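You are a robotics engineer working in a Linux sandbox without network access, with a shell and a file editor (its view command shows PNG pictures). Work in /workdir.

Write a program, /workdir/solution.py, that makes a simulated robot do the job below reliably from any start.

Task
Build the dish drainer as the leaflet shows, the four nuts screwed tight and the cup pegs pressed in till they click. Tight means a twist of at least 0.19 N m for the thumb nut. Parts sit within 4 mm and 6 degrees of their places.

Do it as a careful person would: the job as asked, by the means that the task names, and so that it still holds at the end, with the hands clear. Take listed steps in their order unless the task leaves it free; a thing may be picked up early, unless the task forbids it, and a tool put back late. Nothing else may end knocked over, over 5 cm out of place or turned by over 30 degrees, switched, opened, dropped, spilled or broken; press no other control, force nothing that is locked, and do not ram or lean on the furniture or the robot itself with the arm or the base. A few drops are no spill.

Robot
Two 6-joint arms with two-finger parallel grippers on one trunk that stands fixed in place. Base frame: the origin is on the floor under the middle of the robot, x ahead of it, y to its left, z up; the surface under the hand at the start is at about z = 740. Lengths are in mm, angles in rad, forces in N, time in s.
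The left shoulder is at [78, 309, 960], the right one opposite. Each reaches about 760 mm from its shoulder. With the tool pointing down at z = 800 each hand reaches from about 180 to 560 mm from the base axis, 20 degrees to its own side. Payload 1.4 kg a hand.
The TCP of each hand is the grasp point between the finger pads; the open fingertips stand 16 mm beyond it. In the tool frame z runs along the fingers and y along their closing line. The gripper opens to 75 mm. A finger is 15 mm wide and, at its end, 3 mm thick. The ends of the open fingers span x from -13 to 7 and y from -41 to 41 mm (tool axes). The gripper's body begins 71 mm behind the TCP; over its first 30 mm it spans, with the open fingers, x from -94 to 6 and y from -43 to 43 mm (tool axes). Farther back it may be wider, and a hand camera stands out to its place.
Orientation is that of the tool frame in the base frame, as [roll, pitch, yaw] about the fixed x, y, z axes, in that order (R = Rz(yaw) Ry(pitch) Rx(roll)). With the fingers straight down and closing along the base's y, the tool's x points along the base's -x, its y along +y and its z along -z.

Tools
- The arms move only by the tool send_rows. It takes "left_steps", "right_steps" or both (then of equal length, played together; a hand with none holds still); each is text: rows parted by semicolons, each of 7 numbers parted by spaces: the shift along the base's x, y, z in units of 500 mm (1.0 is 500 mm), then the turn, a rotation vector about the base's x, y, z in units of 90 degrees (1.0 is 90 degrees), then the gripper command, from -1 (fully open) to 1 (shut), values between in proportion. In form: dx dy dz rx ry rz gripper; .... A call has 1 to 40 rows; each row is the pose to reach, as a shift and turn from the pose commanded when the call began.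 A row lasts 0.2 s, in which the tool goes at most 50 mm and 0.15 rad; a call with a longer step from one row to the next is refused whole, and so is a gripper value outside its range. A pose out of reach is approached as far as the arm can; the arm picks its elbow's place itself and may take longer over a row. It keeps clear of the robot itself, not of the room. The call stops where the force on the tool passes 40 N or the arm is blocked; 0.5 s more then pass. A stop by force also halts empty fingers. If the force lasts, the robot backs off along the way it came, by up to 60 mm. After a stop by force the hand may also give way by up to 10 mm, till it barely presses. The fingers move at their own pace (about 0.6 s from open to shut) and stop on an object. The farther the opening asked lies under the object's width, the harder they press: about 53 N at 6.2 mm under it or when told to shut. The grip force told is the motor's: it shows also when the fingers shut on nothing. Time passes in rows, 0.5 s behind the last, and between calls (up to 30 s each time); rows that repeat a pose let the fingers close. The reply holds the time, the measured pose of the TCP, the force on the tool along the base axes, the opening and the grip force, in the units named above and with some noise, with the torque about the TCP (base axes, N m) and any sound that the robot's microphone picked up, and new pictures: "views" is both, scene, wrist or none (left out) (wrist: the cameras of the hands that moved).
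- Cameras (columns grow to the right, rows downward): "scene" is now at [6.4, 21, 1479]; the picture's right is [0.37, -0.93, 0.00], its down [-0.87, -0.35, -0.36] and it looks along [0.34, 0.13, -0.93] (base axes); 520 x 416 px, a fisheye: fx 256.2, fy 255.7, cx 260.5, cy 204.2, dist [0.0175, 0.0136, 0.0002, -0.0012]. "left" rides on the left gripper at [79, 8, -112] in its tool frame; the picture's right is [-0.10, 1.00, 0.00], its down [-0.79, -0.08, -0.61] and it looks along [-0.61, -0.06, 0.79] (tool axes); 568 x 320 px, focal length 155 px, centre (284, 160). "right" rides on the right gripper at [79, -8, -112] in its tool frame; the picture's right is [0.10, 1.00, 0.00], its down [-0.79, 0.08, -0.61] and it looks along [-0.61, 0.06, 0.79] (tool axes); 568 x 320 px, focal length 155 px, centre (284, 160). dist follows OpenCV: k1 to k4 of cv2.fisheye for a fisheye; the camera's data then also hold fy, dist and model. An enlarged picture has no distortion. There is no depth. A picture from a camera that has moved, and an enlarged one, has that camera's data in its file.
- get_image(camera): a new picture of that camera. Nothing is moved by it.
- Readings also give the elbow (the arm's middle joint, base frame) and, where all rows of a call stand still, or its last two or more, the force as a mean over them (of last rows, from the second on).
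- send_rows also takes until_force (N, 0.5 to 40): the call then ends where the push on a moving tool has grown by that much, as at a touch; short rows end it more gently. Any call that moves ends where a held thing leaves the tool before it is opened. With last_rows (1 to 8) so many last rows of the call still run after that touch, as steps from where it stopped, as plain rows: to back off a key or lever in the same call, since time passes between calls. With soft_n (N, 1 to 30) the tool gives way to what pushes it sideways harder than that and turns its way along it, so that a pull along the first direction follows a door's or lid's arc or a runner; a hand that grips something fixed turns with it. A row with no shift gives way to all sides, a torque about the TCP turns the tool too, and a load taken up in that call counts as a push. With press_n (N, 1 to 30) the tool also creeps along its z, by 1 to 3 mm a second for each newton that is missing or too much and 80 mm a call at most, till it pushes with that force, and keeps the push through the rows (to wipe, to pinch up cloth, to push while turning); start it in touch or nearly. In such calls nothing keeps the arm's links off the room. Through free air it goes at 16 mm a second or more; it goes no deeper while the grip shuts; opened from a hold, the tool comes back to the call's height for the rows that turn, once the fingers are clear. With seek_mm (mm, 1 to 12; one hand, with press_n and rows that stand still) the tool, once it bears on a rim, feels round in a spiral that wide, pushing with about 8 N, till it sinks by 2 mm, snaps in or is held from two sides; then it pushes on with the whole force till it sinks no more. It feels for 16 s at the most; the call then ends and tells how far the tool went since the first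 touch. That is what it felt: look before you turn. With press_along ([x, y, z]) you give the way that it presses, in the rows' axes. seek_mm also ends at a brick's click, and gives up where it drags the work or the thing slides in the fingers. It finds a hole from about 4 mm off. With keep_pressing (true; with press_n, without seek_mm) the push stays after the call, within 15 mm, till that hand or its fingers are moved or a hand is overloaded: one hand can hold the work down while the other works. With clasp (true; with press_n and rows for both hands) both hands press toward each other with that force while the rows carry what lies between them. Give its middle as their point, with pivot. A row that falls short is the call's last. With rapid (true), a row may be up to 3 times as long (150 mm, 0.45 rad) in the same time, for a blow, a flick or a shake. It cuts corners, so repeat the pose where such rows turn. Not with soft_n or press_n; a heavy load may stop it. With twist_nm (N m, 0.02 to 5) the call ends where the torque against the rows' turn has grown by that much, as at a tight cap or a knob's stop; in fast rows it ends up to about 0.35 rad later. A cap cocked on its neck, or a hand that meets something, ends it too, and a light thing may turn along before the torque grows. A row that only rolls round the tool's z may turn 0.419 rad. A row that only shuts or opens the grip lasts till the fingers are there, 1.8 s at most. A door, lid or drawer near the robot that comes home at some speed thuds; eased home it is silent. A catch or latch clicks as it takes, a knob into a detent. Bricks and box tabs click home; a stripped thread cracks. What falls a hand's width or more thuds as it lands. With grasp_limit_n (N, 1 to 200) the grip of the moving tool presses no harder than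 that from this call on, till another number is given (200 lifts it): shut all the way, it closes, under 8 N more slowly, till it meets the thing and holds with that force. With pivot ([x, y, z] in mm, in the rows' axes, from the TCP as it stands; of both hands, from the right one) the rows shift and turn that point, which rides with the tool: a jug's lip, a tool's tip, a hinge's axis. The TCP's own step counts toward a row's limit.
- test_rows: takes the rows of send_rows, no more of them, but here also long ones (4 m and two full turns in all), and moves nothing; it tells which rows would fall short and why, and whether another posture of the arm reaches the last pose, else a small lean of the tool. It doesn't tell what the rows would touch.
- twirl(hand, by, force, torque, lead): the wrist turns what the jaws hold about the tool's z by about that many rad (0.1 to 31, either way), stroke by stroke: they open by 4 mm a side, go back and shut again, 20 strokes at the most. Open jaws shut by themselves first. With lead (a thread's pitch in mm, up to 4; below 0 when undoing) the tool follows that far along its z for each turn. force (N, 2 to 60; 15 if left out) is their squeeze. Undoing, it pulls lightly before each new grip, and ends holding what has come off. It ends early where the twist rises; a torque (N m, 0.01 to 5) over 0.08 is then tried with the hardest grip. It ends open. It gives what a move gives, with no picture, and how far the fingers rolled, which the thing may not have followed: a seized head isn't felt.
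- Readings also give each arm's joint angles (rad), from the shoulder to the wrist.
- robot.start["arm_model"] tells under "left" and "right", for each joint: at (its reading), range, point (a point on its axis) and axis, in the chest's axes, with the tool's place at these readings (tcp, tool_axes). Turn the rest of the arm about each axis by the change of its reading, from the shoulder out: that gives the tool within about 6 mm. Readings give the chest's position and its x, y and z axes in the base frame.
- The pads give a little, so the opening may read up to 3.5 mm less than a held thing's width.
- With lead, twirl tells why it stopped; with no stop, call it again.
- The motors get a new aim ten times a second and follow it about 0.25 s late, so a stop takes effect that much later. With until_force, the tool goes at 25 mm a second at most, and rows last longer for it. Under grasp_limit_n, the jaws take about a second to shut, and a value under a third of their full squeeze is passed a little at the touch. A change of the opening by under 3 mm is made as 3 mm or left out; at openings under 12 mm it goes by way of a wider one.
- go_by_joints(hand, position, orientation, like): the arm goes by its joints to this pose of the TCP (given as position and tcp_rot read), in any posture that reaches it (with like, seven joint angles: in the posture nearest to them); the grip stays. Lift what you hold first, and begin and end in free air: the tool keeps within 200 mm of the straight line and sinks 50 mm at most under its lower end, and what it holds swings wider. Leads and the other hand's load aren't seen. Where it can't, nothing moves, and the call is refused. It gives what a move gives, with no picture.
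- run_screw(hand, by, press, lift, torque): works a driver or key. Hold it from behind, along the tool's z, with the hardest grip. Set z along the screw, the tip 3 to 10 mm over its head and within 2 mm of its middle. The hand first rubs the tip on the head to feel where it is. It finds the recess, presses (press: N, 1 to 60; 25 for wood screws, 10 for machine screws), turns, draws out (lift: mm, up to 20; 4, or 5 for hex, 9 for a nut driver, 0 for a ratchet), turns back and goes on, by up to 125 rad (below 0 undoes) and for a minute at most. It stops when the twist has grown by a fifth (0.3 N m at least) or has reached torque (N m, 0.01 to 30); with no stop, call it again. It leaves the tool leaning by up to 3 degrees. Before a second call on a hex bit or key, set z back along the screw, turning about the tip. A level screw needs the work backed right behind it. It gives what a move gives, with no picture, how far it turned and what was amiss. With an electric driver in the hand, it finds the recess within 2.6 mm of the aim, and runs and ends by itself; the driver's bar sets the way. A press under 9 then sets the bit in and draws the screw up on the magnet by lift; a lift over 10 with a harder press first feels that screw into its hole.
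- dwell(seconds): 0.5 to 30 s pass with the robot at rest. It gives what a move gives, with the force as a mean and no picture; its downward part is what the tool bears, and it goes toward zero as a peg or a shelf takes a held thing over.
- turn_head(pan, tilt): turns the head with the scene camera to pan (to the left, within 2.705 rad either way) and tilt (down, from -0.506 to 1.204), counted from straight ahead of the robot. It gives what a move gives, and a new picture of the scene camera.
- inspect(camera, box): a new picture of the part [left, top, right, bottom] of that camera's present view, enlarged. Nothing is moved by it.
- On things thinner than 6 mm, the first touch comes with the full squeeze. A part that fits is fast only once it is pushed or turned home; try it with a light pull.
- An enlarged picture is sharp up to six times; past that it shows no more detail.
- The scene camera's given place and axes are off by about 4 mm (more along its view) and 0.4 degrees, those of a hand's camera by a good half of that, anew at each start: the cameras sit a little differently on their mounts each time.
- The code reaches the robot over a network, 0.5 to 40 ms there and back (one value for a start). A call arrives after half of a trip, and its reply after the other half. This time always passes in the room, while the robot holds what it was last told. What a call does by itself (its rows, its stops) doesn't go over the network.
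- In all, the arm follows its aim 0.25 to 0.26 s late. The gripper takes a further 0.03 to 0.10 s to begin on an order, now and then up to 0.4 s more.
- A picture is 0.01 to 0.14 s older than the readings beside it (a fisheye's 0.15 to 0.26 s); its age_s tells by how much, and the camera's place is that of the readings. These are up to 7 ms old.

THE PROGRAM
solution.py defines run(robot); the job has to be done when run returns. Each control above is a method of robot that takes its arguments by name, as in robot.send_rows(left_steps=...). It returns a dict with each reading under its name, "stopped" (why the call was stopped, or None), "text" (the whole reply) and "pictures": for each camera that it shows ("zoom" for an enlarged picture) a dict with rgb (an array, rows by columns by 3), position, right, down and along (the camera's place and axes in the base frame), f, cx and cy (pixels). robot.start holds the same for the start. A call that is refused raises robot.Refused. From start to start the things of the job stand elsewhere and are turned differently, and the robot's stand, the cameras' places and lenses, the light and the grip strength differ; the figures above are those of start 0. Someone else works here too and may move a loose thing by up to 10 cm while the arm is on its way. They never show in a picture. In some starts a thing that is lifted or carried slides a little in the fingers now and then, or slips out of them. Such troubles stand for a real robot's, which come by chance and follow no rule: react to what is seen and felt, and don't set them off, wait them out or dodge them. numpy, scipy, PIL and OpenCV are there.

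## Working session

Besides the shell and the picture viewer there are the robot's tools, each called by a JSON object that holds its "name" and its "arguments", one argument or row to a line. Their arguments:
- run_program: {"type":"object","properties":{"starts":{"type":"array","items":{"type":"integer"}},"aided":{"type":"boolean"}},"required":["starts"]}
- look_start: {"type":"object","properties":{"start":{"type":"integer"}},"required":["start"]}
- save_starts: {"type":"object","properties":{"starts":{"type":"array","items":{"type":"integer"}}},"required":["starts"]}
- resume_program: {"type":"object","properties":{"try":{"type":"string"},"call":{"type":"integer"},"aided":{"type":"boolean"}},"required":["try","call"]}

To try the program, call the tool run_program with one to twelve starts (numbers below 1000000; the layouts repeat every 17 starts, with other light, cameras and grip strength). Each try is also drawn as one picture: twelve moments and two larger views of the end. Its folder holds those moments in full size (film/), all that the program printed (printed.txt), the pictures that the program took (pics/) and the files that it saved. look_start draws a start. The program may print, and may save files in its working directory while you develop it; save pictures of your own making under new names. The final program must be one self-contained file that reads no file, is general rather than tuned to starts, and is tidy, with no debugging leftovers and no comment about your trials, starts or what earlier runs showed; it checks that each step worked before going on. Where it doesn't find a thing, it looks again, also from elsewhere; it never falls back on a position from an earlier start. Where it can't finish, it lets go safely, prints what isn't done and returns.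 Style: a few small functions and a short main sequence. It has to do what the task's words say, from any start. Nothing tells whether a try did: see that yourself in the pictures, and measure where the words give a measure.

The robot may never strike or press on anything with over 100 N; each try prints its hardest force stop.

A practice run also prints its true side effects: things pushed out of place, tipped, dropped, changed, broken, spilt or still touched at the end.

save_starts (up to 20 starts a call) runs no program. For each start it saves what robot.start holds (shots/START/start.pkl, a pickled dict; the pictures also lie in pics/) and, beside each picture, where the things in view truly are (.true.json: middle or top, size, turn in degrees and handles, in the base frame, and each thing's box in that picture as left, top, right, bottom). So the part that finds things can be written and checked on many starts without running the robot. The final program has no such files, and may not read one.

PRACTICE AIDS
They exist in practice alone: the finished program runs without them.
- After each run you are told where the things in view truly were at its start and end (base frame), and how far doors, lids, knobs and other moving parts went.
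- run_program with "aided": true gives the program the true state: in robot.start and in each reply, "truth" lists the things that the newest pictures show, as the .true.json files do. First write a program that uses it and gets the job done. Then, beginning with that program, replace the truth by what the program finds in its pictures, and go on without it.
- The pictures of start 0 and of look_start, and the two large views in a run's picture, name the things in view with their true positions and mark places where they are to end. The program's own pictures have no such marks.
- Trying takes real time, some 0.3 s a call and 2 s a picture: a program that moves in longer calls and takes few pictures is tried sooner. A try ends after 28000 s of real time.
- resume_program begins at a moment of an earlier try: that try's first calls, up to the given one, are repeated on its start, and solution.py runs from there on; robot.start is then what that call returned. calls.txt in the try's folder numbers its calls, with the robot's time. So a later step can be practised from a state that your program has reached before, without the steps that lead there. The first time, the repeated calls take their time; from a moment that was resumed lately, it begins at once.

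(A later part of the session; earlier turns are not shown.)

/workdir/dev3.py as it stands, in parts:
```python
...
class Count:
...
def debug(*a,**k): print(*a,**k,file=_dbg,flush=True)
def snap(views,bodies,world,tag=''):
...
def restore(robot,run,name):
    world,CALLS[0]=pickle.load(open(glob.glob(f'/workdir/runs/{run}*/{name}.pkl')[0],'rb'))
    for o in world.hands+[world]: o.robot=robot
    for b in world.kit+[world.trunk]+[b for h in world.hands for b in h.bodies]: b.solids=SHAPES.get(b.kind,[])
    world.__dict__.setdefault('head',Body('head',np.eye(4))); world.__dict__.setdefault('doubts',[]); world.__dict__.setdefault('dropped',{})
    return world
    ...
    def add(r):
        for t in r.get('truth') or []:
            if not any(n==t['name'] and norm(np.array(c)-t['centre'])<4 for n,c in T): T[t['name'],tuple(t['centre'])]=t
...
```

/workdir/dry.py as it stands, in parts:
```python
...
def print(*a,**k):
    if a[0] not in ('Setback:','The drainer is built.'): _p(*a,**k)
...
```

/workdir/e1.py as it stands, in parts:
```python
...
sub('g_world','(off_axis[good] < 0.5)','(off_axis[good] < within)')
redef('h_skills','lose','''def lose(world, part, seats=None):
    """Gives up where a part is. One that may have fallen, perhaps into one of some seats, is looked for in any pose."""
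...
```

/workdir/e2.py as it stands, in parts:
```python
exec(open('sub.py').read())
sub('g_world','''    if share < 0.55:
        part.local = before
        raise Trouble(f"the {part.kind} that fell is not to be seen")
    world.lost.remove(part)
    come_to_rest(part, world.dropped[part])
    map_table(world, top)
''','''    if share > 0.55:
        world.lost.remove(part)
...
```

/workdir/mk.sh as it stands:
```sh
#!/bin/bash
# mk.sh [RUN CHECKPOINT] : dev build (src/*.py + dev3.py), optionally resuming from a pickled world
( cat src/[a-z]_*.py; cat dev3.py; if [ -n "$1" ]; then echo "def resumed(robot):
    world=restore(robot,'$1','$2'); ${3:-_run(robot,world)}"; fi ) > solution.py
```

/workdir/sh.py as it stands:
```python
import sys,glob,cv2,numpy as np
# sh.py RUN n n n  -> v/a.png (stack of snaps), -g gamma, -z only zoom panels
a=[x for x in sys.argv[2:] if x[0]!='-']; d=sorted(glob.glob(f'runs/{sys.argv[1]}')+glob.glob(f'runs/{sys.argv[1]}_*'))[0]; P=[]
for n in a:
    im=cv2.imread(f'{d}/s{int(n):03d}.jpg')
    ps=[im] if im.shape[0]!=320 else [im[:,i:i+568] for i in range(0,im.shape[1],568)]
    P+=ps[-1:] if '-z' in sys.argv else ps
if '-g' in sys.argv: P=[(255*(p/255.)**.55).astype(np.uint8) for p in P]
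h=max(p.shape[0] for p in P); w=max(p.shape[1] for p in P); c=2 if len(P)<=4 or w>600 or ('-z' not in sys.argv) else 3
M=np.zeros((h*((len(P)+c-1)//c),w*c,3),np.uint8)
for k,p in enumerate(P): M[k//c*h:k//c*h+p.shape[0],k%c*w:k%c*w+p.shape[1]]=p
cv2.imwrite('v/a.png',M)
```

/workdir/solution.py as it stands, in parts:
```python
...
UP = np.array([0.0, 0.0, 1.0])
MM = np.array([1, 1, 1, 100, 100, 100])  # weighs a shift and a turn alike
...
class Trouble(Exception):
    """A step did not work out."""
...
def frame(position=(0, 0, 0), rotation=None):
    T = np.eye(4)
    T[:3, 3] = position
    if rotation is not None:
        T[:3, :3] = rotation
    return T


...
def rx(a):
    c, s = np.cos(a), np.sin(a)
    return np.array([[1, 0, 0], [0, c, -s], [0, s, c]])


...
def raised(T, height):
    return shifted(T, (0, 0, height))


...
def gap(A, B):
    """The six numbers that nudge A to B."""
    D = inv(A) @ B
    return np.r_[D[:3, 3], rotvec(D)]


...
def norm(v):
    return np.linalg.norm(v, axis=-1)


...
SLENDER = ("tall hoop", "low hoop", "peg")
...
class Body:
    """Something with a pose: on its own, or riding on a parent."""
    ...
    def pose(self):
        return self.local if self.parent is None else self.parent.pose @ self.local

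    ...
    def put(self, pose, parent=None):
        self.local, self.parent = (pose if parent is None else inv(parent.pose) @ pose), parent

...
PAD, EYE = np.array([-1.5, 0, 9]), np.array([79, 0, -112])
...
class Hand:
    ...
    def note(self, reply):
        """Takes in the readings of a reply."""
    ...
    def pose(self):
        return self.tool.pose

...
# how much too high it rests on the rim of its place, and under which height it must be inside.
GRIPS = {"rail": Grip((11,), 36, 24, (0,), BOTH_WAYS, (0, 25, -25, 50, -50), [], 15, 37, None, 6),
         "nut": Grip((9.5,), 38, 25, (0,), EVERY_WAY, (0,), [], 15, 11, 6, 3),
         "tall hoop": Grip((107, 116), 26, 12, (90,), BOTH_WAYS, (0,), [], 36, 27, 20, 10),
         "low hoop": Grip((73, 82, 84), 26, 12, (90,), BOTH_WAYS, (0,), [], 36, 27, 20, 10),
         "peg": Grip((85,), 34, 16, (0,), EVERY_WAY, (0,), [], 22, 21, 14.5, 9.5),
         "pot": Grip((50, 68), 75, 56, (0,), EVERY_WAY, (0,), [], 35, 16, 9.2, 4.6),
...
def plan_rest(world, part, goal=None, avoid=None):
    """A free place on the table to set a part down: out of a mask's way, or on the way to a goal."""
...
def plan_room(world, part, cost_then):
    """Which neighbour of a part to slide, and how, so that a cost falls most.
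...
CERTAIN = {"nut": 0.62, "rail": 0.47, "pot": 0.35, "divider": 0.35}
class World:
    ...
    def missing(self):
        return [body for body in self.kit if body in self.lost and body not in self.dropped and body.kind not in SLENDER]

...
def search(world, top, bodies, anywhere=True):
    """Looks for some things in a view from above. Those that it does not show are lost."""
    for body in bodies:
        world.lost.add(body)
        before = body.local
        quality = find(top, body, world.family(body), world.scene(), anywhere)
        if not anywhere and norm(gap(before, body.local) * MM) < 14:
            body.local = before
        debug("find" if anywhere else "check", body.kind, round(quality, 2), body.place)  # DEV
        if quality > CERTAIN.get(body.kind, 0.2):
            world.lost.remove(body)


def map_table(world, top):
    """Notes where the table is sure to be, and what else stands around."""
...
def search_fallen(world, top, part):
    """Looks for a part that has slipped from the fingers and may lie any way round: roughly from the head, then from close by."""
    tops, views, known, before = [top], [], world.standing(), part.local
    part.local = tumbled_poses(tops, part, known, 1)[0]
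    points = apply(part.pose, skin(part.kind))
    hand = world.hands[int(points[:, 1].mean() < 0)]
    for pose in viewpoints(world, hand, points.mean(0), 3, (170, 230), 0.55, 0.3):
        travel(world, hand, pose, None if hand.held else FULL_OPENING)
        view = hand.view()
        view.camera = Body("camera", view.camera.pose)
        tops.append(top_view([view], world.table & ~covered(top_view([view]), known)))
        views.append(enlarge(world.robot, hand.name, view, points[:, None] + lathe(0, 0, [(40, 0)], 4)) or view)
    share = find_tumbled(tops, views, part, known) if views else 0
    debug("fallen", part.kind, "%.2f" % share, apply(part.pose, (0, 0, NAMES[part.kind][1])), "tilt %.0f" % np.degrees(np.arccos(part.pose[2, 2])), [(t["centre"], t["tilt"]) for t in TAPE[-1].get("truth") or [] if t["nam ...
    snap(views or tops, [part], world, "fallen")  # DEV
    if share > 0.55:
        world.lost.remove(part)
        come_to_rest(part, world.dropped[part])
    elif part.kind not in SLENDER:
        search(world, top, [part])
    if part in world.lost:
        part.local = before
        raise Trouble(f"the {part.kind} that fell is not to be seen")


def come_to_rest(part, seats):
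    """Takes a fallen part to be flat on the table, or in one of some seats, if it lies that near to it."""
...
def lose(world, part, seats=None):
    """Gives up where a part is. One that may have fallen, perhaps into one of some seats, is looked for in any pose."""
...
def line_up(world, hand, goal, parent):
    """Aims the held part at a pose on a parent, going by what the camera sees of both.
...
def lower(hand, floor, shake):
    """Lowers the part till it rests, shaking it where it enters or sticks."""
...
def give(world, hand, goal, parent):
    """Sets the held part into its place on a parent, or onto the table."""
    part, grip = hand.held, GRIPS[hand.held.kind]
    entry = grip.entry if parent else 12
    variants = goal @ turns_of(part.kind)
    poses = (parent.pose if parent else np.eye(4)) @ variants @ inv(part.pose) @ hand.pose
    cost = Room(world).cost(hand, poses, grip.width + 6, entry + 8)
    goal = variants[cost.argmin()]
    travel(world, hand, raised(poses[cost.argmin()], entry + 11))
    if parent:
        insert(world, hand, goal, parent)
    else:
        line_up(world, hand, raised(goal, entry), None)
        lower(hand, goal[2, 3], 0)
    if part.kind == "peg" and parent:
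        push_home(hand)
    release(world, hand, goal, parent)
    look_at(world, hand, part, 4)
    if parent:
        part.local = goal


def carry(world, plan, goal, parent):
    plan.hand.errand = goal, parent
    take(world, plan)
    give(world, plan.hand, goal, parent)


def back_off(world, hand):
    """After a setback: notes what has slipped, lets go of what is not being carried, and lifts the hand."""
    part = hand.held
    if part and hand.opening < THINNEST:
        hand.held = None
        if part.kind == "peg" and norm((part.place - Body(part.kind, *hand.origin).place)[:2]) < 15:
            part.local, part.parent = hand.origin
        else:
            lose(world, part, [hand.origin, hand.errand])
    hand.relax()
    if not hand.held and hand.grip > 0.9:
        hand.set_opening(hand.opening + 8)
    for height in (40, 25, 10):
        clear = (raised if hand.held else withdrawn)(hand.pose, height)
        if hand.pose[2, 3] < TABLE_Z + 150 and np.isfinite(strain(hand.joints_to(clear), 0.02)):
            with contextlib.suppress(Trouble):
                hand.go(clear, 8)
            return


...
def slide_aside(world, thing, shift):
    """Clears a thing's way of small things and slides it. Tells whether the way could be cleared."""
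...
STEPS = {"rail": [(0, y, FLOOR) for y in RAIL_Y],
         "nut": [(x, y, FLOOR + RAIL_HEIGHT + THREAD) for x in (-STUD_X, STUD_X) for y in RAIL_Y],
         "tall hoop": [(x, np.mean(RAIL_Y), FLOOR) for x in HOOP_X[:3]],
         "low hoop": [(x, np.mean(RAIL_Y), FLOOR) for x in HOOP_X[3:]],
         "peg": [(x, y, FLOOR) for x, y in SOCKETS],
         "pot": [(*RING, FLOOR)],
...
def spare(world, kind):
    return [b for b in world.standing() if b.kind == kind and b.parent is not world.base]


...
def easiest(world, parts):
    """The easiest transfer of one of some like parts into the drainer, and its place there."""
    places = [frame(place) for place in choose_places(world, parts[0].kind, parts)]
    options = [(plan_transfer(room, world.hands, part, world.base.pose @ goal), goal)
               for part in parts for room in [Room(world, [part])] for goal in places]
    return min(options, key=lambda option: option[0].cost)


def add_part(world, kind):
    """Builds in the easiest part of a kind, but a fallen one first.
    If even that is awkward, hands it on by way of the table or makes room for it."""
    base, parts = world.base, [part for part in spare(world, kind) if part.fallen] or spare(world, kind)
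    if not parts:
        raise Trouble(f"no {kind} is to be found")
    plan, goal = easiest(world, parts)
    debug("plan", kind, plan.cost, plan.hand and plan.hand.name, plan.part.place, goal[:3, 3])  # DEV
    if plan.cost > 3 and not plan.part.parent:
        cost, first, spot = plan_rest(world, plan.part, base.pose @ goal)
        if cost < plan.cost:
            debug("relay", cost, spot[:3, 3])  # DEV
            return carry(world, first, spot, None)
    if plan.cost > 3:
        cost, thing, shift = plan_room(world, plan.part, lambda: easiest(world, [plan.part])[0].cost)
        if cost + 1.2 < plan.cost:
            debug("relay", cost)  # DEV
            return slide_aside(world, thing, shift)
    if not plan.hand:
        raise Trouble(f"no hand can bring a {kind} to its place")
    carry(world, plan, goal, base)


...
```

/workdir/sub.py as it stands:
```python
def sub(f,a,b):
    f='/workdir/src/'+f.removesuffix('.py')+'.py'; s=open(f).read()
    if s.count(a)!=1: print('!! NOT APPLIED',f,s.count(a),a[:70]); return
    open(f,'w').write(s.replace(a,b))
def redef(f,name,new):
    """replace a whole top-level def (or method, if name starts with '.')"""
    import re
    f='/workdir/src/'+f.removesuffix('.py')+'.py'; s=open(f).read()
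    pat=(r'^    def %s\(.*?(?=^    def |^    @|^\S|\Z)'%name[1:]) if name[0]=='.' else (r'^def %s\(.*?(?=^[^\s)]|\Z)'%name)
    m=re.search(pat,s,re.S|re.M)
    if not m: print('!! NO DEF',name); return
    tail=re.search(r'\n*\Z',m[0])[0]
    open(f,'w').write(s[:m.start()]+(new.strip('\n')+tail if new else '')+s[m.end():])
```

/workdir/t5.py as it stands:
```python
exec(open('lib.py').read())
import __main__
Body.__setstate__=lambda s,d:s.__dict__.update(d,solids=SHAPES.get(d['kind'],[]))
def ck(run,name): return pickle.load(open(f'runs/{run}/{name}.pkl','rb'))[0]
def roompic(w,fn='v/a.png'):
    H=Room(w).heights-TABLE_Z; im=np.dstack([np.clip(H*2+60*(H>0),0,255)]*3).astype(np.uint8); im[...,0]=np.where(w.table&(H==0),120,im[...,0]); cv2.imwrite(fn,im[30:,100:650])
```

View /workdir/v/a.png

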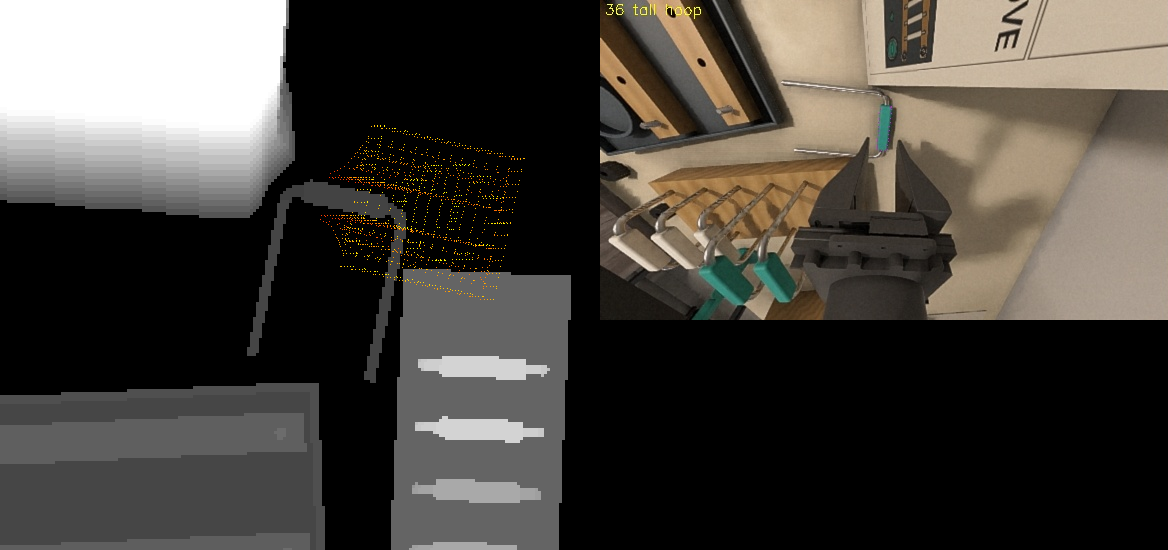

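```bash
cd /workdir; for f in $(grep -l "SETBACK the tall hoop is not in the" runs/0[3-5]*/debug.txt); do d=$(dirname $f); echo "$d: $(grep -B30 -m1 'SETBACK the tall hoop is not in the' $f | grep CHECKPOINT | tail -1) | $(grep -m1 'SETBACK the tall hoop is not in the' $f | sed "s/.*'carry', //" | cut -c1-30) $(grep -m1 'SETBACK the tall hoop is not in the' $f | awk '{print $NF}') | $(tail -2 $d/printed.txt | head -1 | cut -c1-60)"; done
```

```text
runs/041_start1: CHECKPOINT tall_hoop2 991 | 'take', 'go', 'slide', 'glide' 1006 | The drainer is built.
runs/041_start3: CHECKPOINT tall_hoop1 1250 | SETBACK the tall hoop is not i 1273 | Not done: tall hoop not built in, low hoop not built in, low
runs/043_start36: CHECKPOINT tall_hoop1 1005 | 'take', 'go', 'slide', 'glide' 1020 | Not done: tall hoop not built in, low hoop not built in, low
runs/043_start38: CHECKPOINT tall_hoop1 1096 | 'take', 'go', 'slide', 'glide' 1111 | Not done: tall hoop not built in, low hoop not built in, low
runs/043_start39: CHECKPOINT tall_hoop1 1278 | 'give', 'travel', 'move', 'swi 1295 | Not done: low hoop not built in, low hoop not built in, low 
runs/052_start56: CHECKPOINT tall_hoop3 986 | 'take', 'go', 'slide', 'glide' 1004 | The drainer is built.
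runs/052_start66: CHECKPOINT tall_hoop3 1295 | 'take', 'go', 'slide', 'glide' 1317 | Not done: tall hoop not built in, tall hoop not built in, ta
runs/053_start93: CHECKPOINT tall_hoop3 1011 | 'give', 'travel', 'move', 'go' 1031 | Not done: tall hoop not built in, low hoop not built in, low
runs/054_start113: CHECKPOINT tall_hoop1 1212 | 'take', 'go', 'slide', 'glide' 1229 | The drainer is built.
```

```bash
cd /workdir; ls runs/052_start66/film | tail -4; python - <<'EOF'
import cv2,numpy as np,glob
P=[]
for r in ('041_start3','043_start36','043_start38','043_start39','052_start66','053_start93'):
    im=cv2.imread(f'runs/{r}/film.png'); print(im.shape)
    h,w=im.shape[:2]; P.append(cv2.resize(im[int(h*.62):,:w//2],(560,400),interpolation=cv2.INTER_AREA)); cv2.putText(P[-1],r,(5,20),0,.6,(0,255,255),2)
cv2.imwrite('v/a.png',np.vstack([np.hstack(P[:3]),np.hstack(P[3:])]))
EOF
```

```text
08_2563s.png
09_3057s.png
10_3322s.png
11_3588s.png
(1000, 1280, 3)
(1000, 1280, 3)
(1000, 1280, 3)
(1000, 1280, 3)
(1000, 1280, 3)
(1000, 1280, 3)
```

View /workdir/v/a.png

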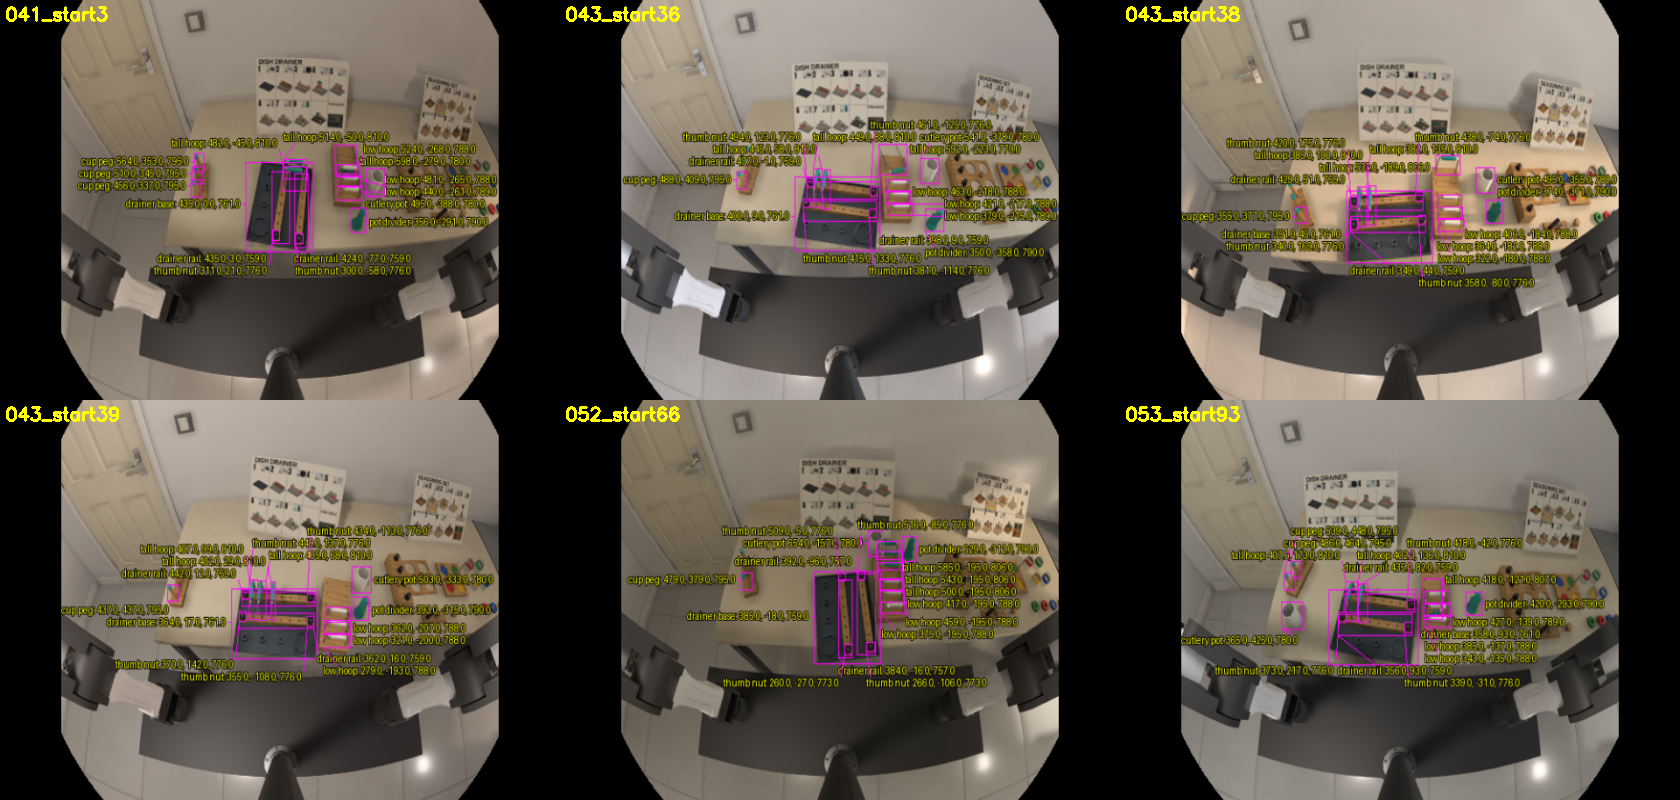

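```bash
cd /workdir; cat > e4.py <<'EOF'
exec(open('sub.py').read())
sub('g_world','''    if share > 0.55:
        world.lost.remove(part)
        come_to_rest(part, world.dropped[part])
    elif part.kind not in SLENDER:
        search(world, top, [part])
    if part in world.lost:
        part.local = before
        raise Trouble(f"the {part.kind} that fell is not to be seen")
''','''    if share < 0.55:
        part.local = before
        raise Trouble(f"the {part.kind} that fell is not to be seen")
    come_to_rest(part, world.dropped[part])
    if part.fallen or part.parent or part.kind in SLENDER:
        world.lost.remove(part)
''')
sub('g_world','''    snap(views or tops, [part], world, "fallen")  # DEV
''','''    world.lost.remove(part); snap(views or tops, [part], world, "fallen"); world.lost.add(part)  # DEV
''')
sub('g_world','''        return [body for body in self.kit if body in self.lost and body not in self.dropped and body.kind not in SLENDER]''','''        """The lost things that should be standing on the table."""
        return [b for b in self.kit if b in self.lost and b.kind not in SLENDER and not (b in self.dropped and b.fallen)]''')
sub('g_world','''        if not anywhere and norm(gap(before, body.local) * MM) < 14:
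            body.local = before
        debug("find" if anywhere else "check", body.kind, round(quality, 2), body.place)  # DEV
        if quality > CERTAIN.get(body.kind, 0.2):
            world.lost.remove(body)
''','''        debug("find" if anywhere else "check", body.kind, round(quality, 2), body.place)  # DEV
        if quality > CERTAIN.get(body.kind, 0.2):
            world.lost.remove(body)
        if body in world.lost or (not anywhere and norm(gap(before, body.local) * MM) < 14):
            body.local = before
''')
sub('f_plan','(0, 25, -25, 50, -50), [], 15, 37','(0, 25, -25, 50, -50, 105, -105), [], 15, 37')
redef('i_main','add_part','''def add_part(world, parts):
    """Builds in the easiest of some like parts. If even that is awkward, hands it on by way of the table or makes room for it.
    Tells whether there was anything that it could do."""
    plan, goal = easiest(world, parts)
    debug("plan", parts[0].kind, "%.1f" % plan.cost, plan.hand and plan.hand.name, plan.part.place, goal[:3, 3])  # DEV
    if plan.cost > 3 and not plan.part.parent:
        cost, first, spot = plan_rest(world, plan.part, world.base.pose @ goal)
        if cost < plan.cost:
            debug("relay", cost, spot[:3, 3])  # DEV
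            carry(world, first, spot, None)
            return True
    if plan.cost > 3:
        cost, thing, shift = plan_room(world, plan.part, lambda: easiest(world, [plan.part])[0].cost)
        if cost + 1.2 < plan.cost:
            debug("relay", cost)  # DEV
            slide_aside(world, thing, shift)
            return True
    if plan.hand:
        carry(world, plan, goal, world.base)
    return bool(plan.hand)


def add_next(world, kind):
    """Goes on with a part of a kind: a fallen one first, unless the others are in its way."""
    fallen, standing = [[part for part in spare(world, kind) if part.fallen == down] for down in (True, False)]
    if not any(add_part(world, parts) for parts in (fallen, standing) if parts):
        world.lost |= set(fallen)
        raise Trouble(f"no hand can bring a {kind} to its place" if fallen or standing else f"no {kind} is to be found")''')
sub('i_main','''            add_part(world, kind)''','''            add_next(world, kind)''')
sub('h_skills','''        line_up(world, hand, raised(goal, entry), None)
        lower(hand, goal[2, 3], 0)
''','''        with contextlib.suppress(Trouble):
            line_up(world, hand, raised(goal, entry), None)
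        lower(hand, goal[2, 3], 0)
''')
EOF
python e4.py; cat >> dev3.py <<'EOF'
def revive(robot,run,name,kind):
    """the world of an older run, just after a part has slipped"""
    w=restore(robot,run,name)
    for k,v in dict(unseen=collections.Counter(),step=kind,whim=0,stuck=set(),untight=[],holders=w.kit[1:3],lost=set()).items(): w.__dict__.setdefault(k,v)
    if not isinstance(w.__dict__.get('slid'),dict) or len(w.slid)<len(w.kit): w.slid={b:np.zeros(3) for b in w.kit}
    w.untight=[]; w.step=kind
    for h in w.hands:
        for k,v in dict(errand=None,origin=None,seat=None,snapped=False,play=np.eye(4),pinch=Body('pinch',frame(PAD),h.tool)).items(): h.__dict__.setdefault(k,v)
        h.note(robot.start); h.aim=h.read; h.grip=1-2*max(h.opening,0)/75
    h=min(w.hands,key=lambda h:h.opening); part=min(spare(w,kind),key=lambda b:norm(b.place-h.pose[:3,3]))
    seats=[(part.local,part.parent)]; part.put(frame(h.pose[:3,3]-GRIPS[kind].heights[0]*UP,rx(.1))); lose(w,part,seats)
    for k in list(STEPS)[list(STEPS).index(kind)+1:]: del STEPS[k]
    return w
EOF
./mk.sh; echo "def resumed(robot): _run(robot,revive(robot,'043_start36','tall_hoop1','tall hoop'))" >> solution.py; python - <<'EOF'
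exec(open('/workdir/t5.py').read())
for r,c in (('043_start36','tall_hoop1'),('041_start3','tall_hoop1'),('053_start93','tall_hoop1')):
    try: w=ck(r,c); print(r,sorted(w.__dict__),sorted(w.hands[0].__dict__),len(w.kit))
    except Exception as e: print(r,e)
EOF
grep -n -E "CHECKPOINT tall|SETBACK the tall" runs/053_start93/debug.txt runs/041_start3/debug.txt | cut -c1-90 | head -12
```

```text
043_start36 ['base', 'clutter', 'hands', 'homes', 'kit', 'lost', 'robot', 'table', 'trunk', 'untight', 'whim'] ['aim', 'bodies', 'camera', 'errand', 'fingers', 'force', 'grip', 'held', 'joints', 'name', 'opening', 'origin', 'pinch', 'play', 'read', 'reply', 'robot', 'shift', 'sightings', 'snapped', 'tool', 'wrist', 'zero'] 20
041_start3 ['base', 'clutter', 'hands', 'kit', 'lost', 'robot', 'table', 'trunk', 'untight'] ['aim', 'bodies', 'camera', 'errand', 'fingers', 'force', 'grip', 'held', 'joints', 'name', 'opening', 'pinch', 'play', 'read', 'reply', 'robot', 'shift', 'sightings', 'snapped', 'tool', 'wrist', 'zero'] 20
053_start93 ['base', 'clutter', 'hands', 'holders', 'kit', 'lost', 'robot', 'slid', 'step', 'stuck', 'table', 'trunk', 'unseen', 'untight', 'whim'] ['aim', 'bodies', 'camera', 'errand', 'fingers', 'force', 'grip', 'held', 'joints', 'name', 'opening', 'origin', 'pinch', 'play', 'read', 'reply', 'robot', 'seat', 'shift', 'sightings', 'snapped', 'tool', 'wrist', 'zero'] 20
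runs/053_start93/debug.txt:428:CHECKPOINT tall_hoop 1011
runs/053_start93/debug.txt:430:CHECKPOINT tall_hoop3 1011
runs/053_start93/debug.txt:441:SETBACK the tall hoop is not in the left hand ['<lambda>', 
runs/053_start93/debug.txt:448:CHECKPOINT tall_hoop 1046
runs/053_start93/debug.txt:450:CHECKPOINT tall_hoop3 1046
runs/053_start93/debug.txt:482:CHECKPOINT tall_hoop2 1102
runs/053_start93/debug.txt:500:CHECKPOINT tall_hoop 1128
runs/053_start93/debug.txt:502:CHECKPOINT tall_hoop2 1128
runs/053_start93/debug.txt:520:CHECKPOINT tall_hoop 1157
runs/053_start93/debug.txt:522:CHECKPOINT tall_hoop2 1157
runs/053_start93/debug.txt:540:CHECKPOINT tall_hoop 1187
runs/053_start93/debug.txt:542:CHECKPOINT tall_hoop2 1187
```

{"name": "resume_program", "arguments": {
  "try": "043_start36",
  "call": 1020,
  "aided": true
}}

```text
start 36: the program ran to its end; ended at 2221 s after 22 calls; force stops 0; side effects: none; picture: runs/062_start36/film.png
truly, at the start (base frame, mm): drainer base middle [552.0, 50.0, 761.0], turned -92.0 degrees; drainer rail middle [482.0, 238.0, 750.0], turned 0.0 degrees; drainer rail middle [561.0, 310.0, 750.0], turned 4.0 degrees; tall hoop middle [590.0, -221.0, 806.0], turned -2.0 degrees; tall hoop middle [548.0, -220.0, 806.0], turned -2.0 degrees; tall hoop middle [506.0, -218.0, 806.0], turned -2.0 degrees; low hoop middle [464.0, -217.0, 788.0], turned -2.0 degrees; low hoop middle [422.0, -216.0, 788.0], turned -2.0 degrees; low hoop middle [380.0, -215.0, 788.0], turned -2.0 degrees; cutlery pot middle [541.0, -378.0, 780.0], turned -54.0 degrees; pot divider middle [350.0, -358.0, 790.0], turned 76.0 degrees; thumb nut middle [415.0, 391.0, 747.0], turned -15.0 degrees; thumb nut middle [391.0, 126.0, 747.0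], turned -94.0 degrees; thumb nut middle [333.0, -98.0, 747.0], turned 57.0 degrees; thumb nut middle [321.0, -275.0, 747.0], turned -46.0 degrees; cup peg middle [488.0, 409.0, 795.0], turned -96.0 degrees
truly, at the end (base frame, mm): drainer base middle [400.0, 9.0, 761.0], turned -98.0 degrees; drainer rail middle [398.0, 9.0, 759.0], turned -98.0 degrees; drainer rail middle [477.0, -1.0, 759.0], turned -98.0 degrees; tall hoop middle [592.0, -223.0, 779.0], turned 15.0 degrees; tall hoop middle [445.0, 58.0, 810.0], turned -98.0 degrees; tall hoop middle [449.0, 88.0, 810.0], turned -98.0 degrees; low hoop middle [463.0, -218.0, 788.0], turned -2.0 degrees; low hoop middle [421.0, -217.0, 788.0], turned -2.0 degrees; low hoop middle [379.0, -215.0, 789.0], turned -2.0 degrees; cutlery pot middle [541.0, -378.0, 780.0], turned -54.0 degrees; pot divider middle [350.0, -358.0, 790.0], turned 76.0 degrees; thumb nut middle [494.0, 123.0, 776.0], turned -36.0 degrees; thumb nut middle [415.0, 133.0, 776.0], turned 145.0 degrees; thumb nut middle [461.0, -125.0, 776.0], turned 110.0 degrees; thumb nut middle [381.0, -114.0, 776.0], turned 176.0 degrees; cup peg middle [488.0, 409.0, 795.0], turned -96.0 degrees
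l hoop'))
                                   ~~~~~~^^^^^^^^^^^^^^^^^^^^^^^^^^^^^^^^^^^^^^^^^^^^^^
  File "solution.py", line 2252, in revive
    h=min(w.hands,key=lambda h:h.opening); part=min(spare(w,kind),key=lambda b:norm(b.place-h.pose[:3,3]))
                                                ~~~^^^^^^^^^^^^^^^^^^^^^^^^^^^^^^^^^^^^^^^^^^^^^^^^^^^^^^^
ValueError: min() iterable argument is empty

real time 0
```

```bash
cd /workdir; python - <<'EOF'
s=open('dev3.py').read()
s=s.replace("part=min(spare(w,kind),key=lambda b:norm(b.place-h.pose[:3,3]))\n","part=min([b for b in w.lost if b.kind==kind] or spare(w,kind),key=lambda b:norm(b.place-h.pose[:3,3]))\n")
open('dev3.py','w').write(s)
EOF
./mk.sh; echo "def resumed(robot): _run(robot,revive(robot,'043_start36','tall_hoop1','tall hoop'))" >> solution.py
```

```text
(no output)
```

{"name": "resume_program", "arguments": {
  "try": "043_start36",
  "call": 1020,
  "aided": true
}}

```text
start 36: the program ran to its end; ended at 3503 s after 821 calls; force stops 0; side effects: none; picture: runs/063_start36/film.png
truly, at the start (base frame, mm): drainer base middle [552.0, 50.0, 761.0], turned -92.0 degrees; drainer rail middle [482.0, 238.0, 750.0], turned 0.0 degrees; drainer rail middle [561.0, 310.0, 750.0], turned 4.0 degrees; tall hoop middle [590.0, -221.0, 806.0], turned -2.0 degrees; tall hoop middle [548.0, -220.0, 806.0], turned -2.0 degrees; tall hoop middle [506.0, -218.0, 806.0], turned -2.0 degrees; low hoop middle [464.0, -217.0, 788.0], turned -2.0 degrees; low hoop middle [422.0, -216.0, 788.0], turned -2.0 degrees; low hoop middle [380.0, -215.0, 788.0], turned -2.0 degrees; cutlery pot middle [541.0, -378.0, 780.0], turned -54.0 degrees; pot divider middle [350.0, -358.0, 790.0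], turned 76.0 degrees; thumb nut middle [415.0, 391.0, 747.0], turned -15.0 degrees; thumb nut middle [391.0, 126.0, 747.0], turned -94.0 degrees; thumb nut middle [333.0, -98.0, 747.0], turned 57.0 degrees; thumb nut middle [321.0, -275.0, 747.0], turned -46.0 degrees; cup peg middle [488.0, 409.0, 795.0], turned -96.0 degrees
truly, at the end (base frame, mm): drainer base middle [400.0, 9.0, 761.0], turned -98.0 degrees; drainer rail middle [398.0, 9.0, 759.0], turned -98.0 degrees; drainer rail middle [477.0, -2.0, 759.0], turned -98.0 degrees; tall hoop middle [439.0, 22.0, 810.0], turned -98.0 degrees; tall hoop middle [445.0, 55.0, 810.0], turned -98.0 degrees; tall hoop middle [449.0, 88.0, 810.0], turned -98.0 degrees; low hoop middle [459.0, -233.0, 788.0], turned 3.0 degrees; low hoop middle [417.0, -235.0, 788.0], turned 3.0 degrees; low hoop middle [376.0, -237.0, 788.0], turned 3.0 degrees; cutlery pot middle [541.0, -378.0, 780.0], turned -54.0 degrees; pot divider middle [350.0, -358.0, 790.0], turned 76.0 degrees; thumb nut middle [494.0, 122.0, 776.0], turned -36.0 degrees; thumb nut middle [415.0, 133.0, 776.0], turned 145.0 degrees; thumb nut middle [460.0, -125.0, 776.0], turned 110.0 degrees; thumb nut middle [381.0, -115.0, 776.0], turned 176.0 degrees; cup peg middle [488.0, 409.0, 795.0], turned -96.0 degrees
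Setback: the tall hoop does not go into its place
Setback: the tall hoop does not go into its place
The drainer is built.
real time 833
```

```bash
cd /workdir; d=$(ls -d runs/* | tail -1); grep -v -E "^check|^find|CHECKPOINT" $d/debug.txt | sed "s/\['<lambda>.*\] / /" | cut -c1-200 | head -50
```

```text
   [s0 c1328]
fallen tall hoop 0.95 [ 591.7 -225.6  775.6] tilt 87 [([592.0, -223.0, 779.0], 88), ([445.0, 58.0, 810.0], 4), ([449.0, 88.0, 810.0], 0)]
   [s1 c1341]
   [s2 c1353]
shift [0. 0. 0.] base inf
plan tall hoop 6.8 right [ 650.6 -210.2  772.2] [-17.   38.    8.8]
  look {'tall hoop': 0.95} wrist:[-0.1 -0.1  0.4 -0.5 -2.5 -0.7] tall hoop:[  2.9  -0.8   1.   10.7  11.4 -12.4]
   [s3 c1359]
  TRUE tall hoop stand [ 1.3 -0.1  0.3] tilt 88 
  look {'tall hoop': 0.96} wrist:[-0.  -0.1  0.4 -3.7 -3.  -0.8] tall hoop:[  2.7  -0.    0.5  -6.9 -17.8  22.9]
   [s4 c1362]
  TRUE tall hoop stand [0.8 0.1 2. ] tilt 88 
  there tall hoop [0.7 0.4 0.3] [ 0.1 -0.2  0.5 -1.9 -8.3 -2.1]
  lifted tall hoop 12.9 [12.6  3.5 -1. ] 1.1
  slide [ 0.2  0.4 -8. ] 0.28 0.74
  slide [-0. -1.  0.] 0.58 0.66
  look {'tall hoop': 0.44, 'base': 0.98, 'rail': 0.99} wrist:[  0.4  -1.6  -1.    5.6  -1.4 -13.3] pinch:[-0.2  0.  -0.2 -0.1 -5.7  0.3] base:[-1.   0.4 -0.  -0.  -0.   7.1] rail:[ 0.  -0.  -0.1 -0.  
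   [s5 c1376]
  TRUE tall hoop held [-4.  -5.6  0.9] tilt 1  rel [ 8.6 -2.5  0.9]
  miss [  3.2   0.3   6.1  10.3  -6.2 -16.3]
  look {'tall hoop': 0.47, 'base': 0.92, 'rail': 0.99} wrist:[ 0.1 -0.3  0.2 -0.5  2.2  0.1] pinch:[-0.3 -0.   0.2 -1.4 -1.4  1.4] base:[ 0.2  0.1  0.   0.  -0.  -0.9] rail:[ 0.  -0.  -0.   0.  -0.1  
   [s6 c1380]
  TRUE tall hoop held [-3.6 -5.8  0.2] tilt 0  rel [ 8.5 -2.2  0.2]
  miss [-0.2 -0.5 -1.6 -1.7 -0.9  6.4]
  look {'tall hoop': 0.48, 'base': 0.95, 'rail': 0.98} wrist:[ 0.1 -0.3 -0.1 -0.1 -0.8  0.1] pinch:[-0.2 -0.   0.2 -1.4  4.3  1.3] base:[-0.1  0.1 -0.   0.  -0.   1.3] rail:[ 0.  -0.  -0.   0.  -0.1  
   [s7 c1384]
  TRUE tall hoop held [-3.4 -5.1  0.5] tilt 0  rel [ 7.9 -2.1  0.5]
  miss [ 0.3 -1.6 -1.3 -6.8 -0.6  4.1]
  lower 22.3 0 -1.7;  lower 20.3 1 2.0;  lower 20.1 2 2.0;  lower 20.1 3 -0.9;  lower 20.3 4 -2.1;  lower 20.2 5 2.5;  lower 20.0 6 3.5;
  slide [-0. -1. -0.] 0.65 0.68
  look {'tall hoop': 0.37, 'base': 0.96, 'rail': 0.98} wrist:[-0.2  0.2 -0.1 -0.8 -0.2 -0.5] pinch:[-0.5  0.   1.  -3.6 -4.8  0.5] base:[-0.1 -0.2 -0.   0.   0.  -1.3] rail:[ 0.  -0.  -0.   0.  -0.1  
   [s8 c1395]
  TRUE tall hoop held [-2.9 -3.8  0.2] tilt 0  rel [ 6.5 -1.6  0.2]
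  seated 0 0 [-2.1  1.2 20.4 -1.9 11.  -0.8]
  slide [0. 0. 0.] 0.73 0.73
  look {'tall hoop': 0.45, 'base': 0.95, 'rail': 0.98} wrist:[ 0.1 -0.1 -0.1  1.7  0.2  0.6] pinch:[-0.  -0.  -0.1 -0.1  0.6  1.1] base:[-0.1  0.1 -0.  -0.  -0.   1.3] rail:[ 0.   0.   0.  -0.  -0.1 -
   [s9 c1399]
  TRUE tall hoop held [-2.1 -3.4 -0.3] tilt 0  rel [ 6.3 -0.9 -0.3]
  miss [-2.1  0.6  0.9 -6.6  9.3 -0.2]
  look {'tall hoop': 0.48, 'base': 0.95, 'rail': 0.97} wrist:[ 0.  -0.1  0.2 -0.7  0.7  0.1] pinch:[-0.2 -0.   0.1 -1.  -5.2  1.2] base:[ 0.2  0.  -0.   0.   0.  -1. ] rail:[ 0.   0.  -0.   0.  -0.1  
   [s10 c1403]
  TRUE tall hoop held [-2.4 -3.9 -0.3] tilt 1  rel [ 6.5 -1.3 -0.3]
  miss [ 0.1 -0.4 -2.1 -3.6 -3.3 -6.5]
  look {'tall hoop': 0.54, 'base': 0.95, 'rail': 0.95} wrist:[ 0.  -0.   0.1 -1.   0.2  0. ] pinch:[ 0.  -0.  -0.2  0.1 -2.   1.1] base:[ 0.1  0.  -0.   0.  -0.  -0.4] rail:[ 0.   0.   0.  -0.  -0.1  
   [s11 c1407]
  TRUE tall hoop held [-2.4 -4.2  0.2] tilt 0  rel [ 6.7 -1.2  0.2]
  miss [ 0.1 -1.3 -0.6 -3.4  1.4  6.2]
  lower 22.5 0 -1.2;  lower 20.4 0 -1.2;  lower 19.8 1 2.3;  lower 19.9 2 2.7;  lower 19.5 3 5.3;  lower 19.8 4 2.9;  lower 19.8 5 2.5;  lower 19.7 6 4.6;
  slide [ 0. -1. -0.] 0.69 0.67
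  look {'tall hoop': 0.41, 'base': 0.93, 'rail': 0.98} wrist:[-0.   0.4 -0.1 -0.8  0.1 -1.4] pinch:[-0.1  0.   0.3 -1.4  1.1  0.6] base:[-0.1 -0.   0.  -0.   0.  -0.2] rail:[ 0.  -0.  -0.   0.  -0.1  
```

```bash
cd /workdir; d=runs/063_start36; grep -E "lifted|seated|SETBACK|fallen|^plan|relay" $d/debug.txt | cut -c1-110 | tail -32 | head -40; grep -A3 "lifted" $d/debug.txt | grep -E "slide|look" | cut -c1-100; python sh.py 063_start36 4 5
```

```text
fallen tall hoop 0.95 [ 591.7 -225.6  775.6] tilt 87 [([592.0, -223.0, 779.0], 88), ([445.0, 58.0, 810.0], 4),
plan tall hoop 6.8 right [ 650.6 -210.2  772.2] [-17.   38.    8.8]
  lifted tall hoop 12.9 [12.6  3.5 -1. ] 1.1
  seated 0 0 [-2.1  1.2 20.4 -1.9 11.  -0.8]
  seated 0 0 [-2.   0.3 20.3  2.3  8.7  7.6]
  seated 0 0 [-2.8  0.4 19.9 -1.  10.9  1.9]
  seated 0 2.5 [-3.6  1.2 19.9 -1.2 13.  14.8]
  seated 0 -2.5 [ 0.7 -1.2 20.2  2.3 12.4  5.6]
  seated 0 5 [-5.7  2.2 19.9  0.2 10.7  1.2]
  seated 0 -5 [ 4.1 -1.1 18.1 22.4 12.1 -0.3]
SETBACK the tall hoop does not go into its place ['<lambda>', 'build', 'do_step', 'add_next', '<genexpr>', 'ad
fallen tall hoop 0.97 [ 592.3 -223.6  778.9] tilt 87 [([591.0, -219.0, 779.0], 88), ([445.0, 58.0, 810.0], 4),
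plan tall hoop 4.9 right [ 651.2 -207.8  776. ] [-17.   38.    8.8]
  lifted tall hoop 12.9 [-0.4  0.7 -1.3] 2.7
  seated 0 0 [-2.6  0.6 20.1  4.8 10.7  1.8]
  seated 0 0 [ 1.3  0.7 18.4  0.4  5.3  5. ]
  seated 0 0 [-1.2  1.2 21.1  1.8  7.3 -1.4]
  seated 0 2.5 [-2.5  1.9 20.2 -0.6  7.  -2.4]
  seated 0 -2.5 [ 0.7 -1.6 19.9 -4.4  7.5  0.2]
  seated 0 5 [-5.8  3.3 20.2  3.5 10.8  1.5]
  seated 0 -5 [ 2.6  0.1 11.2 10.2  9.2 22.9]
SETBACK the tall hoop does not go into its place ['<lambda>', 'build', 'do_step', 'add_next', '<genexpr>', 'ad
fallen tall hoop 0.98 [ 592.3 -221.8  777.6] tilt 88 [([591.0, -219.0, 779.0], 88), ([445.0, 57.0, 810.0], 4),
plan tall hoop 6.9 right [ 650.9 -205.3  775.1] [-17.   38.    8.8]
  lifted tall hoop 13.3 [ 5.1  0.8 -0.8] 2.4
  seated 0 0 [-2.3  0.1 20.1  3.2 13.7 -4. ]
  seated 0 0 [-2.2  0.  19.9 -0.1 14.3  3.1]
  seated 0 0 [-2.6 -0.7 19.7 -6.5 12.5  0.9]
  seated 0 2.5 [-4.2  2.  20.2  1.3 11.7  9.4]
  seated 0 -2.5 [ 2.5  0.1 18.4 16.  11.6 10.7]
  seated 0 5 [-5.9  2.8 21.7  6.   8.6 14.8]
  seated 0 -5 [ 3.2  0.1  8.  10.6  6.3 19.2]
  slide [ 0.2  0.4 -8. ] 0.28 0.74
  slide [-0. -1.  0.] 0.58 0.66
  look {'tall hoop': 0.44, 'base': 0.98, 'rail': 0.99} wrist:[  0.4  -1.6  -1.    5.6  -1.4 -13.3] p
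  slide [ 0.1  0.1 -3. ] 0.68 0.90
  slide [0. 0. 0.] 0.68 0.68
  look {'tall hoop': 0.61, 'base': 0.97, 'rail': 0.94} wrist:[  0.1  -1.7  -0.5   6.2  -0.7 -12.6] p
  slide [ 0.1  0.1 -5. ] 0.65 0.84
  slide [0. 0. 0.] 0.72 0.72
  look {'tall hoop': 0.48, 'base': 0.94, 'rail': 0.94} wrist:[ -0.   -2.   -0.2   4.9  -0.5 -10.7] p
```

View /workdir/v/a.png

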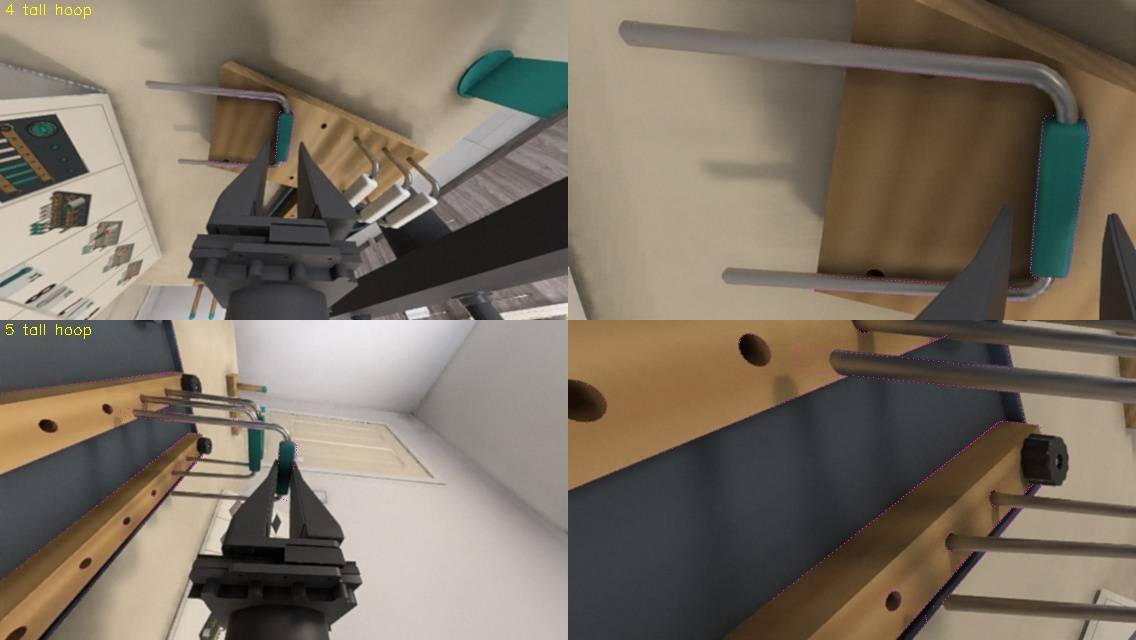

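```bash
cd /workdir; cat rp.py; sed -n '/^def note_slide/,/^def shaken/p' src/h_skills.py | head -5
```

```text
# replay of recorded looks: exec after lib.py.  recs(run) -> list; play(rec, fn=None, before=None)
import sys
K=np.array([1,1,1,1e3,1e3,1e3])
def debug(*a,**k): pass
LAST=[]
def snap(views,bodies,world,tag=''): LAST[:]=[views,bodies,world]
for _c in (Body,Solid,Hand,World): setattr(sys.modules['__main__'],_c.__name__,_c)
Body.__setstate__=lambda s,d:s.__dict__.update({'fallen':False,**d},solids=SHAPES.get(d['kind'],[]))
NAMES={'rail':('drainer rail',10),'nut':('thumb nut',7),'tall hoop':('tall hoop',61),'low hoop':('low hoop',43.5),'peg':('cup peg',50),'pot':('cutlery pot',40),'divider':('pot divider',50),'base':('drainer base',21),'hoop holder':('hoop holder',17),'peg holder':('peg holder',10)}
def recs(run):
    d=glob.glob(f'/workdir/runs/{run}*')[0]; ix=d+'/sums.pkl'
    if not os.path.exists(ix): pickle.dump({int(cv2.imread(f).sum(dtype=np.int64)):f for f in glob.glob(d+'/pics/*.png')},open(ix,'wb'))
    sums=pickle.load(open(ix,'rb')); out=[]; f=open(d+'/looks.pkl','rb')
    while True:
        try: name,call,shot,blob,tape=pickle.load(f)
        except EOFError: return out
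        w,args=pickle.loads(blob); part=args[0].held if name=='sight' else args[1]
        out.append(dict(run=run,name=name,call=call,shot=shot,blob=blob,tape=tape,sums=sums,kind=part.kind,wide=name=='sight' and args[2],parent=(args[1] if name=='sight' else part.parent) and (args[1] if name=='sight' else part.parent).kind))
class Tape:
    Refused=KeyError
    def __init__(s,rec):
        s.q=[{**r,'pictures':{n:{**p,'rgb':cv2.imread(rec['sums'][p['rgb']])[...,::-1].copy()} for n,p in r['pictures'].items()}} for r in rec['tape']]; s.all=list(s.q)
    def send_rows(s,**k): return s.all[0]
    def inspect(s,**k):
        z=s.all[1:]; s.n=getattr(s,'n',-1)+1; return z[min(s.n,len(z)-1)]
def play(rec,before=None):
    world,args=pickle.loads(rec['blob']); t=Tape(rec); hand=args[0]; part=hand.held if rec['name']=='sight' else args[1]
    for o in world.hands+[world]: o.robot=t
    if before: before(world,hand,part)
    try: globals()[rec['name']](world,*args); err=None
    except Trouble as e: err=str(e)
    return world,hand,part,err,[x for r in t.all for x in r.get('truth') or []]
def error(world,part,truth):
    n,h=NAMES[part.kind]; c=apply(part.pose,(0,0,h)); P=[t for t in truth if t['name']==n]; B=[t for t in truth if t['name']=='drainer base']
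    if not P: return None
    t=min(P,key=lambda t:norm(c-t['centre']))
    if B and world.base in LAST[1] and part is not world.base:
        return apply(inv(world.base.pose),c)-apply(inv(on_table(*B[0]['centre'][:2],np.radians(B[0]['yaw']))),t['centre'])
    return np.array([np.nan,np.nan,c[2]-t['centre'][2]])
def shot(name='v/a.png'):
    views,bodies,world=LAST; im=np.hstack([overlay(v,bodies,world.scene(),1) for v in views])
    if name: cv2.imwrite(name,im[...,::-1])
    return im
def note_slide(world, hand, view):
    """Finds how far the held part has slid down in the fingers. That is its seat from now on."""
    part, before, scene = hand.held, hand.pinch.local, world.scene()
    points, height = apply(part.pose, skin(part.kind)), part.place[2]
    depth = int(max(points[:, 2].max() - hand.pinch.place[2], 0)) + 7
```

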